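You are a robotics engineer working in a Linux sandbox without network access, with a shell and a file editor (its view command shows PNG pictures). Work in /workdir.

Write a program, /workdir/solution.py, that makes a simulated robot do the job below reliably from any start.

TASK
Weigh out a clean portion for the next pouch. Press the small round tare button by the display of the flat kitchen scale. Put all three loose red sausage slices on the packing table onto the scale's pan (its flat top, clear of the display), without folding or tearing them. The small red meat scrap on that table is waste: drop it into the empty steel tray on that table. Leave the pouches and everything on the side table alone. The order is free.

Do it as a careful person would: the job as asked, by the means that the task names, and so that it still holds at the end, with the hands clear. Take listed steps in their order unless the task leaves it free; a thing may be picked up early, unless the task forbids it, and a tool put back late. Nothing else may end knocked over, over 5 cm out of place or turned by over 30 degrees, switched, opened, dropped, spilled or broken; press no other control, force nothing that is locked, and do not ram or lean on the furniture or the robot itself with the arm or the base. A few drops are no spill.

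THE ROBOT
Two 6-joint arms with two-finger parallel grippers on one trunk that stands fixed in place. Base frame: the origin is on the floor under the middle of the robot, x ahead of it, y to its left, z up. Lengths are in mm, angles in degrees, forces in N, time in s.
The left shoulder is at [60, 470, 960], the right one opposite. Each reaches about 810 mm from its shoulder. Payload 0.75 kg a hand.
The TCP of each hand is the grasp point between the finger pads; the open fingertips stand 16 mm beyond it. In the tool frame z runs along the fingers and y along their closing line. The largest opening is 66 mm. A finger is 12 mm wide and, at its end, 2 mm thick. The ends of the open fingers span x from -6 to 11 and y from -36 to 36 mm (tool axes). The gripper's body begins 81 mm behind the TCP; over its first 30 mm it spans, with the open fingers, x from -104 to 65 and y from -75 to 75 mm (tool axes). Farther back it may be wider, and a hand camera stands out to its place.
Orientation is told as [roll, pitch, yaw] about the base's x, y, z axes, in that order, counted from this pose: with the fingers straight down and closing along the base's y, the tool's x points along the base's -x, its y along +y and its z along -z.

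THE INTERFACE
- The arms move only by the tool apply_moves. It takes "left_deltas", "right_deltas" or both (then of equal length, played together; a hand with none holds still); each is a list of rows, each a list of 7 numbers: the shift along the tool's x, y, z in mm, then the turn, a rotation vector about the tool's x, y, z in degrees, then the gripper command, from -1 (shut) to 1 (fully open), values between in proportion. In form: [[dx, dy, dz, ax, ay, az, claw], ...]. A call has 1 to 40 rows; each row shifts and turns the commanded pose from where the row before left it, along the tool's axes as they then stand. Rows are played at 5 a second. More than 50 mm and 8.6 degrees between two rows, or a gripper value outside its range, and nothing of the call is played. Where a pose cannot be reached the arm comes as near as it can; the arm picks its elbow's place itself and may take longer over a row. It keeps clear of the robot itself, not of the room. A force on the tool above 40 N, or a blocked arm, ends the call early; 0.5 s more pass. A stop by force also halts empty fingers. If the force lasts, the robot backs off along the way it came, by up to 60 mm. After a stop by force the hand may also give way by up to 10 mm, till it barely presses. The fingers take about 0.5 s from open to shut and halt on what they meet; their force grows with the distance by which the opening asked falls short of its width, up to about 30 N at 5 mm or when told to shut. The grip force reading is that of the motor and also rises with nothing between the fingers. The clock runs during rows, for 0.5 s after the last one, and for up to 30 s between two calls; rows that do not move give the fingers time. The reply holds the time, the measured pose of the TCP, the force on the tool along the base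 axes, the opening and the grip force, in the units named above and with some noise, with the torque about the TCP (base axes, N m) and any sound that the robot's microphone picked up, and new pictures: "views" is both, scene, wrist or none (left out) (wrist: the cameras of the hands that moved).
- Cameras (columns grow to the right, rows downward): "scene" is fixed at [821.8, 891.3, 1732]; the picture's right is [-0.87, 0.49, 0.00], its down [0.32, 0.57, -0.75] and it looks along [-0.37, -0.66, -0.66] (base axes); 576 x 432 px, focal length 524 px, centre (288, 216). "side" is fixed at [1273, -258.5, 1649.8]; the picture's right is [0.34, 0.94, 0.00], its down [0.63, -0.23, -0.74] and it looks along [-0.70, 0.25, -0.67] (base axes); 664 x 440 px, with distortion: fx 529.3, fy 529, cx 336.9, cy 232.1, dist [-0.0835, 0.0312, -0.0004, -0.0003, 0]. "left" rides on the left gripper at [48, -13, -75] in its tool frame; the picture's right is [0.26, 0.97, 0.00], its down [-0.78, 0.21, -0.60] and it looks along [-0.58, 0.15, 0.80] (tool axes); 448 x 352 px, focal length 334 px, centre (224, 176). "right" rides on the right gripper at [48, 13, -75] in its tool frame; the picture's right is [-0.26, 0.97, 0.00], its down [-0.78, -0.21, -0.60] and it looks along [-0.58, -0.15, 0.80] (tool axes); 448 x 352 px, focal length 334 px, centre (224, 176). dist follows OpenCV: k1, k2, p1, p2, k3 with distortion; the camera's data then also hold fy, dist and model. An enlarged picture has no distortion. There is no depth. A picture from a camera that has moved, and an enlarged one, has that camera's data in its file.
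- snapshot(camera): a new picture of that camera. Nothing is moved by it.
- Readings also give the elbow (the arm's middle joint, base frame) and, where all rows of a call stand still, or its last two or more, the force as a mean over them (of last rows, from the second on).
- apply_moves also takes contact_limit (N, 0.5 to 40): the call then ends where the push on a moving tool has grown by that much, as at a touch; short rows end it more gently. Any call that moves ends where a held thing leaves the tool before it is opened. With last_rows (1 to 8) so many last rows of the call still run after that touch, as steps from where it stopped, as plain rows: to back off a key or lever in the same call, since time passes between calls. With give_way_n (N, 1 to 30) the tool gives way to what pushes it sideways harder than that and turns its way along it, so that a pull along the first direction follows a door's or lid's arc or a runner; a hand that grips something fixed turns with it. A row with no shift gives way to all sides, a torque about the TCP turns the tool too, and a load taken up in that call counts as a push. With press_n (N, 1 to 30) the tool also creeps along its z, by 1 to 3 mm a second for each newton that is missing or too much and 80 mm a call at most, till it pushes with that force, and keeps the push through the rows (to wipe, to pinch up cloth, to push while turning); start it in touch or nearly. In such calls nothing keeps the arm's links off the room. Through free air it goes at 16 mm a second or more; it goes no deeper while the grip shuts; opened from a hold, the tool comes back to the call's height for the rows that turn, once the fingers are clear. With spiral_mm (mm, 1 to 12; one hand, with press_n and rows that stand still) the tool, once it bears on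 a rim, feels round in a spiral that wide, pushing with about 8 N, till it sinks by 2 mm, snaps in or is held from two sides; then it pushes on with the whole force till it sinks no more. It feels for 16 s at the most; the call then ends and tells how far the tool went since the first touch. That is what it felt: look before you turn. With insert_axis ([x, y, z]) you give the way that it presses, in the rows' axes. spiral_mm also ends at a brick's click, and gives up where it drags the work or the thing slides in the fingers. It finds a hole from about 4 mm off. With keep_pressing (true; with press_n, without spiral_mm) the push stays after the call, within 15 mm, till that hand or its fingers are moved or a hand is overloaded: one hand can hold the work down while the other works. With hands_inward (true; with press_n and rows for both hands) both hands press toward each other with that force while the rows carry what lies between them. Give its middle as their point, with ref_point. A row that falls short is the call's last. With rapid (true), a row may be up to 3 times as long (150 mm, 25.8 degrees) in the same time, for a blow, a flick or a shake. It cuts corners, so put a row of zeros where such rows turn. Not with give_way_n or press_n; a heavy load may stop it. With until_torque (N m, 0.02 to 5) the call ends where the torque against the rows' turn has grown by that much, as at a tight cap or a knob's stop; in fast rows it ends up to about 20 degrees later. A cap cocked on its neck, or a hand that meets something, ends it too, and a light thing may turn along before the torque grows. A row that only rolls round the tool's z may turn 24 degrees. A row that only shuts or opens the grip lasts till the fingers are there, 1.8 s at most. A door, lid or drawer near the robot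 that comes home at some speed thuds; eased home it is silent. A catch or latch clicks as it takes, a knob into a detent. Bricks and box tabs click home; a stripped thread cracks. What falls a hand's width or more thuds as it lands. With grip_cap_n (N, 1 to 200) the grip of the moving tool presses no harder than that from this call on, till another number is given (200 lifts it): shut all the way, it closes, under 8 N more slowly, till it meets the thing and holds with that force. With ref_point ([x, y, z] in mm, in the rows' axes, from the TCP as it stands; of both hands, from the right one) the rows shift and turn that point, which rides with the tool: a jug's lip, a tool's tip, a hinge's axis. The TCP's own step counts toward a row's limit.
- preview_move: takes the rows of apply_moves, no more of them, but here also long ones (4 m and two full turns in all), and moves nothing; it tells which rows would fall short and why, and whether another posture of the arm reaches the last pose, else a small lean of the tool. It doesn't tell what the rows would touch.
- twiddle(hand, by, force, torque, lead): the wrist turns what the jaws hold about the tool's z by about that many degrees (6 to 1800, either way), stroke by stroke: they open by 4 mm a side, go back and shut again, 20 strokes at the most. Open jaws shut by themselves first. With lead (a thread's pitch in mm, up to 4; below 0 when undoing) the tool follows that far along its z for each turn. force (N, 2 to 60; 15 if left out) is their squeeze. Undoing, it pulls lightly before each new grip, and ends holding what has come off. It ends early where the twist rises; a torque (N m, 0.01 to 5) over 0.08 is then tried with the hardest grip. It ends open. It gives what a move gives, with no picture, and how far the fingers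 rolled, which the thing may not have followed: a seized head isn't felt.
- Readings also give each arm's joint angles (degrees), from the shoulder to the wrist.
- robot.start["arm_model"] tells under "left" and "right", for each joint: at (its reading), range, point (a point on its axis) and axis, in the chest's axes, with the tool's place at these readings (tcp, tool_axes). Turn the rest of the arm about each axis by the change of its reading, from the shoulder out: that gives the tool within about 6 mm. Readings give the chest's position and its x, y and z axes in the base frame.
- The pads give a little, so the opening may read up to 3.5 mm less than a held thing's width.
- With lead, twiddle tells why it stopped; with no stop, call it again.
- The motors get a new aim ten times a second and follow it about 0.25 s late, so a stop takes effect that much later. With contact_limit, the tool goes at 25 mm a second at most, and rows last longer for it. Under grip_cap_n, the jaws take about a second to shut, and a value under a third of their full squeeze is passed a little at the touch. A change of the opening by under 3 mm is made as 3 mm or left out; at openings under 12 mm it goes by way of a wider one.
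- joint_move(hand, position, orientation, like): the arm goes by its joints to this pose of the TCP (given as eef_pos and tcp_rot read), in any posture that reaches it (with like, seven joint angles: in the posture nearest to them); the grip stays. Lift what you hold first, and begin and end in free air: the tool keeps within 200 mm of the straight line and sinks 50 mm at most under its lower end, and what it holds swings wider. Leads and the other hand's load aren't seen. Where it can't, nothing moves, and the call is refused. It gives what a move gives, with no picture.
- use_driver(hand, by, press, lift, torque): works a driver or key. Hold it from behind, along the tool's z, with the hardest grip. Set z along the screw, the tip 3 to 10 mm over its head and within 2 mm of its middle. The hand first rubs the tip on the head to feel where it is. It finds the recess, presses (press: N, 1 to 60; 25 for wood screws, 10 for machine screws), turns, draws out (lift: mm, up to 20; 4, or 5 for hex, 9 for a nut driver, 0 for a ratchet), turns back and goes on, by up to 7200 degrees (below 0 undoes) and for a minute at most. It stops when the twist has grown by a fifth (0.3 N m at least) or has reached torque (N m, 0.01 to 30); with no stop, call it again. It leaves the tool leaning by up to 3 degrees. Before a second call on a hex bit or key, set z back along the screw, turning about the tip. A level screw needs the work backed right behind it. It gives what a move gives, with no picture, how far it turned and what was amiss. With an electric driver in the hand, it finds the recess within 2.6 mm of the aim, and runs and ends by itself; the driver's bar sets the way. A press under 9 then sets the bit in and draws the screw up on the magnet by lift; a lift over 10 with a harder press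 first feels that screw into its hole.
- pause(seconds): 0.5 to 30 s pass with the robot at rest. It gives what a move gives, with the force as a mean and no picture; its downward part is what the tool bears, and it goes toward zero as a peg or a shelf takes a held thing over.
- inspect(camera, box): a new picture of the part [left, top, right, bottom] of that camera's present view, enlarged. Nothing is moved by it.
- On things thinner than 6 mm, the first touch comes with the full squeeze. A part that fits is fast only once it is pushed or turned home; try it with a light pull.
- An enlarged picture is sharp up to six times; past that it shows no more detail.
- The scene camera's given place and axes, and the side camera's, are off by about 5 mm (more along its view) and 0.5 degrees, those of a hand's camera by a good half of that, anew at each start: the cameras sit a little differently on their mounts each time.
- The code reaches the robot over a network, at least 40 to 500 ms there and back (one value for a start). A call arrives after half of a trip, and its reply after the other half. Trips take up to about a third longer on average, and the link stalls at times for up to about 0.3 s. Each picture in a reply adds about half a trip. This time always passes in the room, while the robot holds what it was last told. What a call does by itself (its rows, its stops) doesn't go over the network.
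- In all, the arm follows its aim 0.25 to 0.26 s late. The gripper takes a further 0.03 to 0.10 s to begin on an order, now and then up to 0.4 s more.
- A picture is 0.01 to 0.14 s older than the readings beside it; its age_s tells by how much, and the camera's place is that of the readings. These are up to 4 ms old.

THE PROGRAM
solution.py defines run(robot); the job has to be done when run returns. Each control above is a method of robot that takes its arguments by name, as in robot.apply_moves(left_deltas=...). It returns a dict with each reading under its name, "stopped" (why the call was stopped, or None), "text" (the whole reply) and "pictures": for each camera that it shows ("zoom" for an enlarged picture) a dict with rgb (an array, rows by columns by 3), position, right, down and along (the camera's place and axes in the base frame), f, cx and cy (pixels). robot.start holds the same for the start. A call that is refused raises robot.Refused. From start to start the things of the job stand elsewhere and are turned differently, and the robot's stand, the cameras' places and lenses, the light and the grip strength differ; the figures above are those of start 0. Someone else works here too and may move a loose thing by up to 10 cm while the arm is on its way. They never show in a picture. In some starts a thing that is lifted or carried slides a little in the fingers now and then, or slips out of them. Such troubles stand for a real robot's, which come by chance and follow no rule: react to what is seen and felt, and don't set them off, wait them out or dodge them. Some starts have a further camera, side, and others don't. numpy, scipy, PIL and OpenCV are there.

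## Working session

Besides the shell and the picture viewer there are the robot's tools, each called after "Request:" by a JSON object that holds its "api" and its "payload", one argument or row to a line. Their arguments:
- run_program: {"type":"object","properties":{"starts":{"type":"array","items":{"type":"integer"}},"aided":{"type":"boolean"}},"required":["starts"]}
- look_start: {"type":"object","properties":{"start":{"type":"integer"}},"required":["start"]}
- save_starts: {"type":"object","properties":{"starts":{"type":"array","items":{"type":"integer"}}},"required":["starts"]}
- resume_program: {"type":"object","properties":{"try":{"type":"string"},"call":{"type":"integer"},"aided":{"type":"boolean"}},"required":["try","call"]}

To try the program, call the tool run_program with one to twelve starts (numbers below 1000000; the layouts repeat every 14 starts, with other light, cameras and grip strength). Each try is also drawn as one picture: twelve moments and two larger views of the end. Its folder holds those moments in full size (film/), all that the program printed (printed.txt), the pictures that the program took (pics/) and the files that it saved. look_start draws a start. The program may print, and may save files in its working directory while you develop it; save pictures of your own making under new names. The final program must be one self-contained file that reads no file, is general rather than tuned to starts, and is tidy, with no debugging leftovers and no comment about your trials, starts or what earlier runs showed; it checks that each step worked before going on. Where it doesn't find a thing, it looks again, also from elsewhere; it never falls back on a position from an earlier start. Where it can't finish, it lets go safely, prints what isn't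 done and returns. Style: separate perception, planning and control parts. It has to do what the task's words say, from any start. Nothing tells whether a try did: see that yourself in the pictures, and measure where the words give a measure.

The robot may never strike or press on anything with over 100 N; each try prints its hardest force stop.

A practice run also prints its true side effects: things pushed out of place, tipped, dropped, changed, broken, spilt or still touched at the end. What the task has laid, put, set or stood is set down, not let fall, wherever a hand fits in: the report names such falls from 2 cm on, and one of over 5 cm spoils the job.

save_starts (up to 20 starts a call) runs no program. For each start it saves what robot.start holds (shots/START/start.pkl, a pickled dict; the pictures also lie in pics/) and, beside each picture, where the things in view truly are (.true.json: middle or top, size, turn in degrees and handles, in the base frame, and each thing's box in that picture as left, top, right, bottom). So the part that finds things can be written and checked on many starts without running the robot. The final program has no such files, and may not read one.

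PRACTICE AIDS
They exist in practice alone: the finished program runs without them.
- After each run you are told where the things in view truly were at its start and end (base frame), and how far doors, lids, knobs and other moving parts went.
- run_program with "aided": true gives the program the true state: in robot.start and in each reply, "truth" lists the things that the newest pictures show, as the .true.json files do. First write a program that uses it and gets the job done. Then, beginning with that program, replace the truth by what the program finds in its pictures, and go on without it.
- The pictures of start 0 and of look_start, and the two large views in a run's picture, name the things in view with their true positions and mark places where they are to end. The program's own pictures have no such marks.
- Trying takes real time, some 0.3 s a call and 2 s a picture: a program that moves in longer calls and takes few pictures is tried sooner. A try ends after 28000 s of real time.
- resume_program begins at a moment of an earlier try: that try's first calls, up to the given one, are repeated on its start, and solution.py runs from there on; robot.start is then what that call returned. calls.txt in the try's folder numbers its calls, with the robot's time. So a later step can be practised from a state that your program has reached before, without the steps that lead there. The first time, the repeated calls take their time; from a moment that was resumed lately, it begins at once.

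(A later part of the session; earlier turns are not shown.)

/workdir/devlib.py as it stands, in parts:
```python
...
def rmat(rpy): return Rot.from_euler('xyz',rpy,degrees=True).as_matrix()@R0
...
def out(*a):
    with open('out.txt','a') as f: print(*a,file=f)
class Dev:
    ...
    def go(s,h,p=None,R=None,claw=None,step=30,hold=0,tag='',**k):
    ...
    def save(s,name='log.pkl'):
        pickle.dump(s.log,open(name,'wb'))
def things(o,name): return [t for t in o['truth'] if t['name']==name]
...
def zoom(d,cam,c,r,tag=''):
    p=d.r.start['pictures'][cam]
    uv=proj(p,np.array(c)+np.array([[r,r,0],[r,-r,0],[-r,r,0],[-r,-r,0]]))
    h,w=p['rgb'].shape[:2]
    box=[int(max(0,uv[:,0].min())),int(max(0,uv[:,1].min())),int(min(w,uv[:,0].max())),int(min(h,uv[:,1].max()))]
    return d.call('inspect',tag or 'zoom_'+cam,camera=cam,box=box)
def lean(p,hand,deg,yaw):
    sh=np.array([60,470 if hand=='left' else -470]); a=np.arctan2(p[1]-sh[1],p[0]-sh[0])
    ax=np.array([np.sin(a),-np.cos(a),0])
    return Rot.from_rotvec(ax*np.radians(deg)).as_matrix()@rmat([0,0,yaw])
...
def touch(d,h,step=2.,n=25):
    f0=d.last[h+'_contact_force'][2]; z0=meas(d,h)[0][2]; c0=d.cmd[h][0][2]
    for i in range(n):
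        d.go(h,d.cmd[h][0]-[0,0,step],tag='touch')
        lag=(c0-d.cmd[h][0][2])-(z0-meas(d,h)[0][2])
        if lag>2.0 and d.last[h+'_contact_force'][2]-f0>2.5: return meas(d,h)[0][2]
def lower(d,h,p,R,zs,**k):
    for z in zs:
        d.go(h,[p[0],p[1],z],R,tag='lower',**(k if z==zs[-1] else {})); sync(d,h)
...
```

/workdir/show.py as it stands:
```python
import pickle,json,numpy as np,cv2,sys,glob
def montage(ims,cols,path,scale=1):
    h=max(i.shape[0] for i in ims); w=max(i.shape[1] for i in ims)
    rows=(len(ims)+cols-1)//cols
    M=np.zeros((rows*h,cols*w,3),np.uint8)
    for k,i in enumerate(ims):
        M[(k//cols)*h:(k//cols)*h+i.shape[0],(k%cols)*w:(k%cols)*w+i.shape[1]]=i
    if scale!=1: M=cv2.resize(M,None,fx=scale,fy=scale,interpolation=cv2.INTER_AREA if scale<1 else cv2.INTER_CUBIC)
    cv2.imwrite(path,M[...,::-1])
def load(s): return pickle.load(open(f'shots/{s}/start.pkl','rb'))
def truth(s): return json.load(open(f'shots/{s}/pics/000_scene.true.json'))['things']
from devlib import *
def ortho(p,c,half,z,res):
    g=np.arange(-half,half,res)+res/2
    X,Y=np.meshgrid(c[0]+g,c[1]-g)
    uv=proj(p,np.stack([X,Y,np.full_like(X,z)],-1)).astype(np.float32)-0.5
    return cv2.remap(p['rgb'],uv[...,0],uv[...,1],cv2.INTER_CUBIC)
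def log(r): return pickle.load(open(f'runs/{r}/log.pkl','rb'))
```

View /workdir/v/b.png

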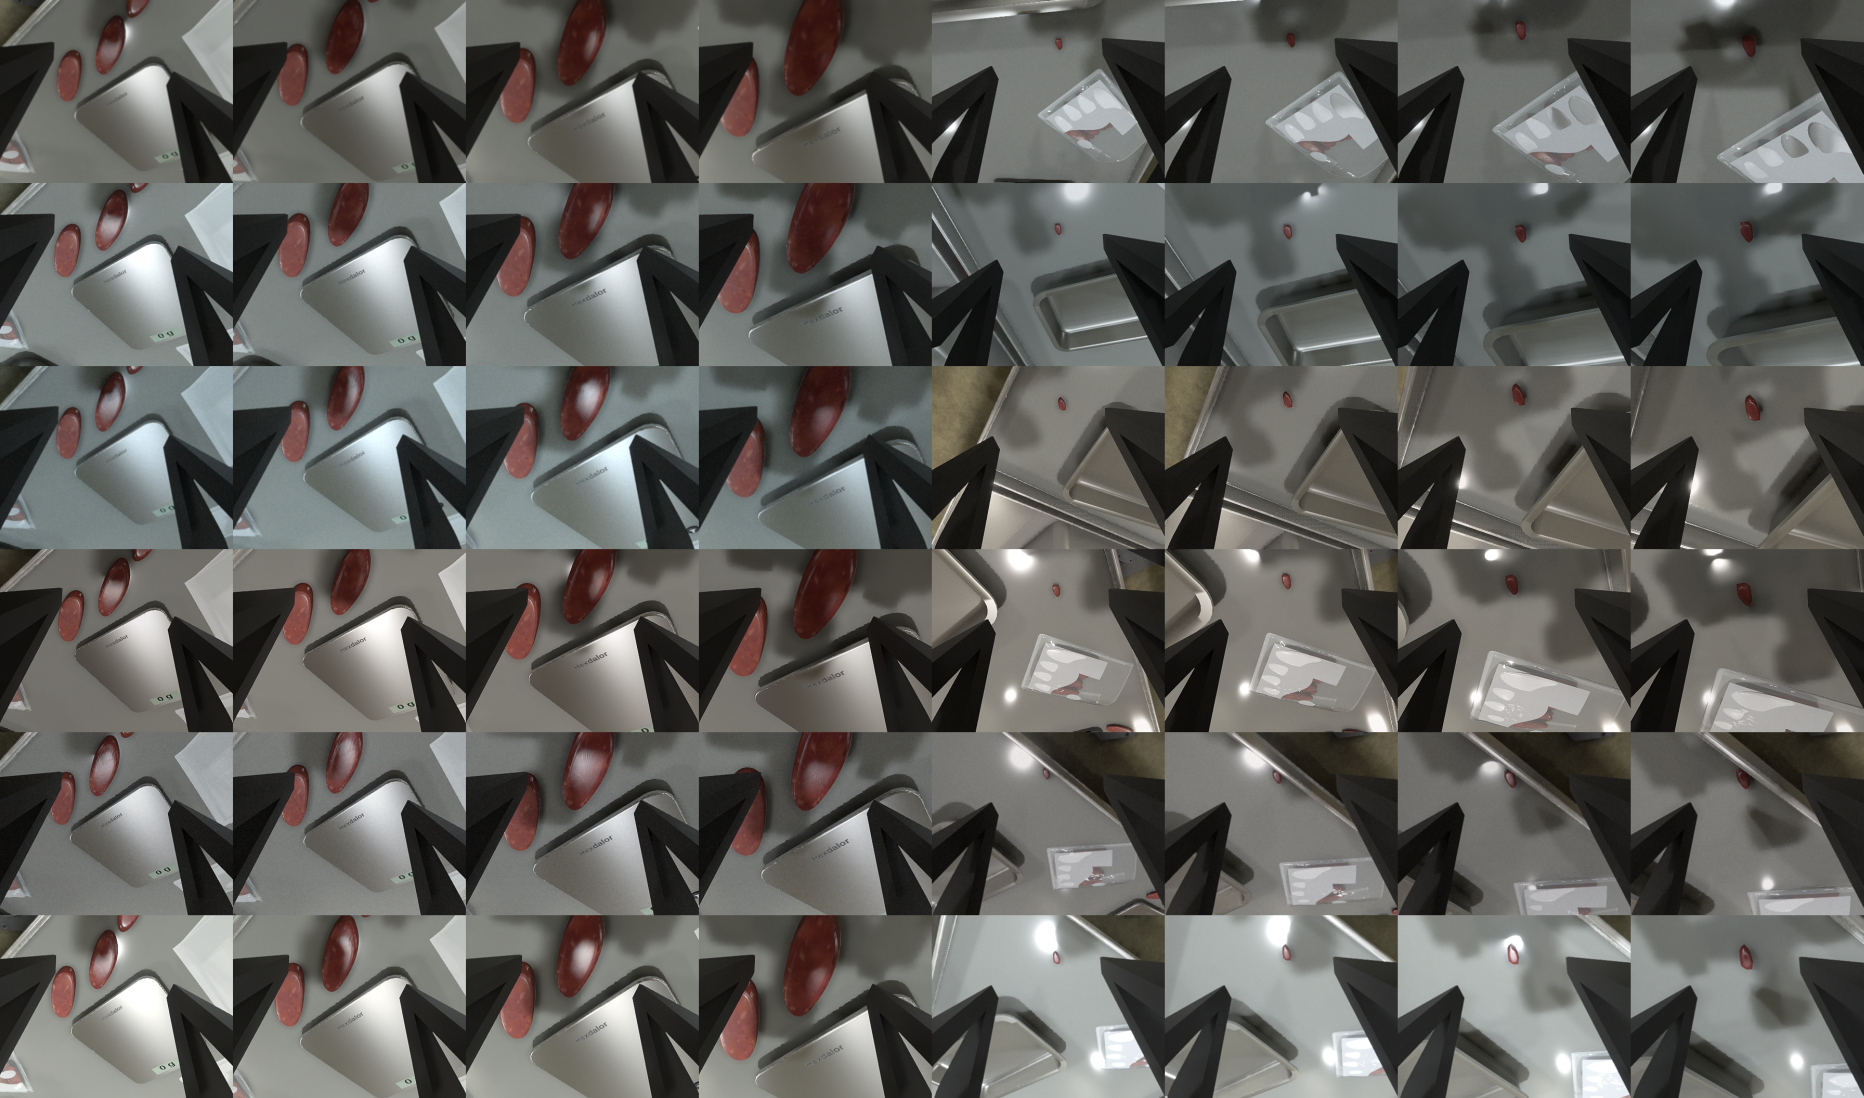

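```bash
cd /workdir; python3 -c "
from show import *
ims=[]
for s,cam in ((1,'scene'),(11,'scene'),(3,'scene'),(10,'scene'),(5,'scene'),(12,'scene')):
    p=load(s)['pictures'][cam]
    im=ortho(p,[700,0],650,877,2.2)
    for v in range(100,1301,100):
        q=int((v-50)/2.2); cv2.line(im,(q,0),(q,12),(255,255,0)); cv2.line(im,(0,q),(12,q),(255,255,0))
    ims.append(im)
montage(ims,3,'v/a.png')
for s in range(14):
    T=truth(s); g=lambda n:[t for t in T if t['name']==n][0]
    c=np.array(g('sausage scrap')['centre'][:2]); t=g('steel tray'); a=np.radians(t['yaw']); d=c-t['centre'][:2]
    u=np.abs([d@[np.cos(a),np.sin(a)],d@[-np.sin(a),np.cos(a)]])-[132.5,81]
    off=np.array(g('kitchen scale pan')['top'][:2])-[527,230]
    print(s,'scrap',c-off,g('sausage scrap')['yaw'],'to tray',np.linalg.norm(np.maximum(u,0)).round(),'tray',t['centre'][:2]-off,t['yaw'],'r',np.hypot(*(c-[60,-470])).round(),np.hypot(*(np.array(t['centre'][:2])-[60,-470])).round())
"
```

```text
0 scrap [ 492. -213.] -76.0 to tray 58.0 tray [ 586. -343.] 6.0 r 503.0 541.0
1 scrap [ 322. -277.] -79.0 to tray 36.0 tray [ 491. -311.] 180.0 r 357.0 479.0
2 scrap [ 324. -212.] -63.0 to tray 81.0 tray [ 520. -330.] -169.0 r 406.0 498.0
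3 scrap [ 468. -301.] -178.0 to tray 84.0 tray [ 628. -223.] 94.0 r 442.0 619.0
4 scrap [ 374. -278.] -38.0 to tray 65.0 tray [ 578. -297.] 10.0 r 396.0 564.0
5 scrap [ 348. -313.] -160.0 to tray 55.0 tray [ 537. -292.] 15.0 r 355.0 529.0
6 scrap [ 338. -196.] -163.0 to tray 205.0 tray [ 654. -298.] 104.0 r 427.0 634.0
7 scrap [ 409. -246.] -134.0 to tray 47.0 tray [ 584. -289.] 169.0 r 444.0 573.0
8 scrap [ 334. -207.] -154.0 to tray 141.0 tray [ 617. -292.] 10.0 r 416.0 602.0
9 scrap [ 378. -227.] -100.0 to tray 73.0 tray [ 592. -306.] 10.0 r 432.0 573.0
10 scrap [ 379. -339.] -131.0 to tray 28.0 tray [ 540. -275.] 0.0 r 367.0 539.0
11 scrap [ 317. -269.] -123.0 to tray 138.0 tray [ 590. -307.] -19.0 r 367.0 602.0
12 scrap [ 343. -333.] -105.0 to tray 126.0 tray [ 608. -311.] 171.0 r 314.0 571.0
13 scrap [ 358. -311.] 44.0 to tray 107.0 tray [ 613. -306.] 161.0 r 364.0 593.0
```

View /workdir/v/a.png

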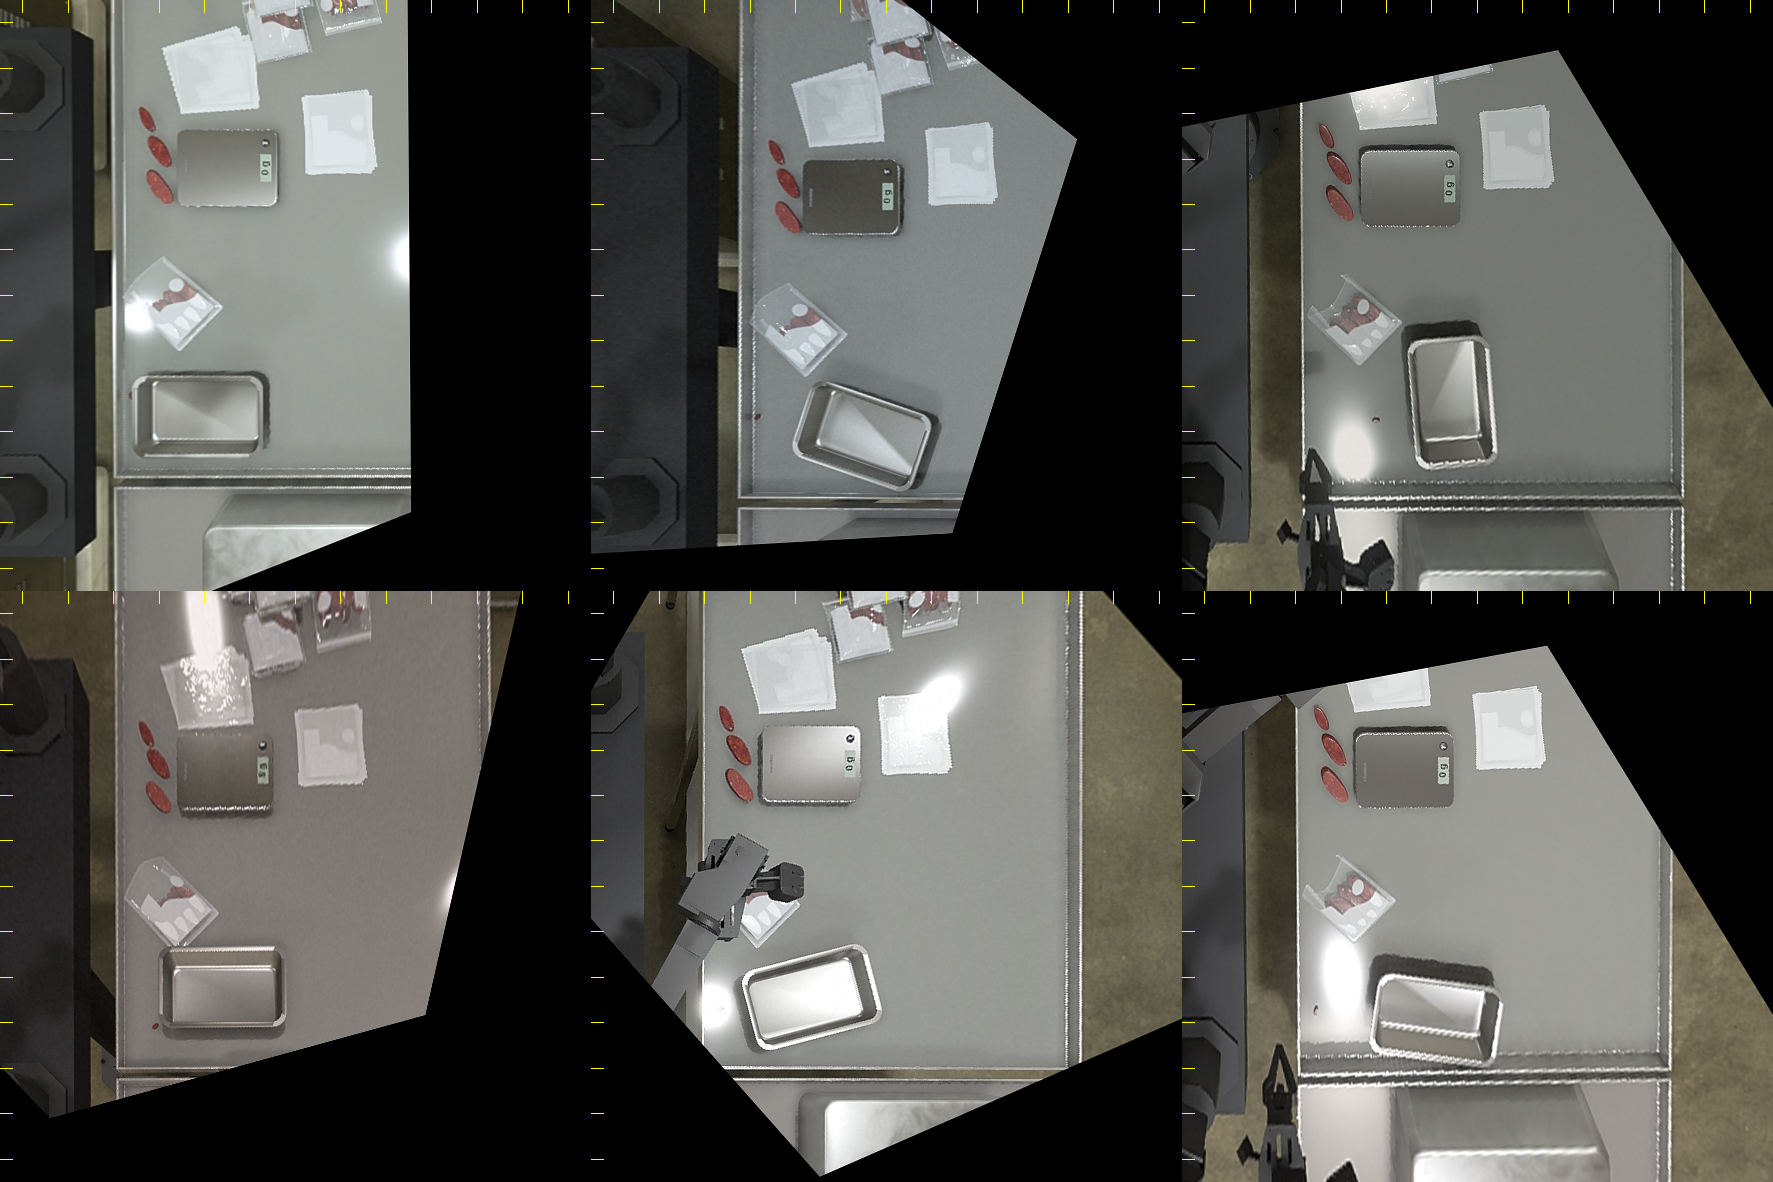

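```bash
cd /workdir; cat > exp7.py <<'E'
def run(robot):
    d=Dev(robot); h='right'; cl=lambda w:w/33-1
    cam=robot.start['pictures']['scene']; P=np.array([520,-60,1020.])
    v=cam['position']-P; v/=np.linalg.norm(v); side=np.cross([0,0,1],v); side/=np.linalg.norm(side); dn=np.cross(side,v); dn*=-np.sign(dn[2])
    for name,y in(('yface',v),('xface',side)):
        R=np.c_[np.cross(y,dn),y,dn]
        if name=='xface' and R[0,0]>0: R=R*[-1,-1,1]
        d.go(h,P,R,claw=cl(30),hold=2,tag=name); zoom(d,'scene',P-dn*25,60,name)
    R=rmat([0,0,0]); d.go(h,[560,-20,1000],R,claw=1,tag='x')
    for w in(66,50,36,24,10): d.go(h,claw=cl(w),hold=2,views='wrist',tag='w')
    # rim
    R=rmat([0,0,90]); p=[352,-360]
    d.go(h,[*p,1060],R,claw=1,tag='o'); lower(d,h,[352,-400],R,[1000],views='wrist'); lower(d,h,[400,-400],R,[960],views='wrist')
    R=rmat([0,0,0]); d.go(h,[*p,960],R,claw=-1,hold=2,tag='o'); lower(d,h,p,R,[925,912]); out('rim',touch(d,h)); d.go(h,[*p,960],tag='up')
    p=[400,-360]; lower(d,h,p,R,[925,890,878]); out('table',touch(d,h)); d.go(h,[*p,980],tag='up')
    p=np.array([367,-269])+[-1,-5]; R=rmat([2,0,0])@Rot.from_rotvec([0,np.radians(10),0]).as_matrix(); out(R)
    d.go(h,[*(p+[15,0]),960],R,claw=cl(26),tag='o')
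    for z in(925,900,880): lower(d,h,p+[(z-850)*.17,0],R,[z],views='wrist')
    z=touch(d,h); out('scrap',z)
    zoom(d,'side',[367,-269,865],45)
    d.go(h,[*d.cmd[h][0][:2],z+7],hold=1,views='wrist',tag='ease')
    for w in (14,9,6,3): d.go(h,claw=cl(w),hold=2,views='wrist',tag='w')
    d.go(h,[*(p+[20,0]),960],step=10,views='wrist',tag='lift'); out(things(d.last,'sausage scrap'))
    d.go(h,[620,-307,960],lean([620,-307],h,20,15),step=20,views='wrist',tag='carry'); out(things(d.last,'sausage scrap'))
    d.go(h,[620,-307,885],tag='in'); d.go(h,claw=cl(30),hold=2,views='wrist',tag='open'); d.go(h,[570,-320,1000],claw=1,views='wrist',tag='up')
    d.save()
E
cat devlib.py exp7.py > solution.py
```

```text
(no output)
```

Request:
{"api": "run_program", "payload": {
  "starts": [11],
  "aided": true
}}

```text
start 11: the program ran to its end; ended at 89 s after 66 calls; force stops 0; side effects: none; picture: runs/009_start11/film.png
truly, at the start (base frame, mm): kitchen scale tare button middle [681.0, 285.0, 869.0], slid to -0.0 (shut 0.0, open 2.0); loose sausage slice middle [438.0, 190.0, 855.0]; kitchen scale pan top [577.0, 230.0, 868.0], turned 90.0 degrees; loose sausage slice middle [439.0, 270.0, 854.0]; loose sausage slice middle [410.0, 340.0, 853.0]; sausage scrap middle [367.0, -269.0, 852.0], turned -123.0 degrees; steel tray middle [640.0, -307.0, 870.0], turned -19.0 degrees; slice of the part-filled pouch middle [450.0, -111.0, 861.0]; slice of the part-filled pouch middle [476.0, -96.0, 862.0]; part-filled pouch middle [468.0, -68.0, 861.0]; slice of the part-filled pouch middle [478.0, -78.0, 854.0]; slice of the part-filled pouch middle [495.0, -75.0, 862.0]; sealed sausage pack middle [645.0, 795.0, 894.0], turned 4.0 degrees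; sealed sausage pack middle [648.0, 708.0, 865.0], turned -173.0 degrees; slice of the filled pouch middle [440.0, 1006.0, 863.0]; slice of the part-filled pouch middle [501.0, -55.0, 854.0]
truly, at the end (base frame, mm): kitchen scale tare button middle [681.0, 285.0, 869.0], slid to -0.0 (shut 0.0, open 2.0); loose sausage slice middle [438.0, 190.0, 855.0]; kitchen scale pan top [577.0, 230.0, 868.0], turned 90.0 degrees; loose sausage slice middle [439.0, 270.0, 854.0]; loose sausage slice middle [410.0, 340.0, 853.0]; sausage scrap middle [627.0, -307.0, 857.0], turned -165.0 degrees; steel tray middle [640.0, -307.0, 870.0], turned -19.0 degrees; slice of the part-filled pouch middle [450.0, -111.0, 861.0]; slice of the part-filled pouch middle [476.0, -96.0, 862.0]; slice of the part-filled pouch middle [495.0, -75.0, 862.0]; part-filled pouch middle [468.0, -68.0, 861.0]; slice of the part-filled pouch middle [512.0, -51.0, 861.0]; sealed sausage pack middle [645.0, 795.0, 894.0], turned 4.0 degrees; sealed sausage pack middle [648.0, 708.0, 865.0], turned -173.0 degrees; slice of the filled pouch middle [440.0, 1006.0, 863.0]; sealed sausage pack middle [633.0, 868.0, 865.0], turned 2.0 degrees
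truly, parts that move: kitchen scale tare button slides from 0 (shut) to 2 (open) mm: -0 at the start, -0 to -0 on the way, -0 at the end
```

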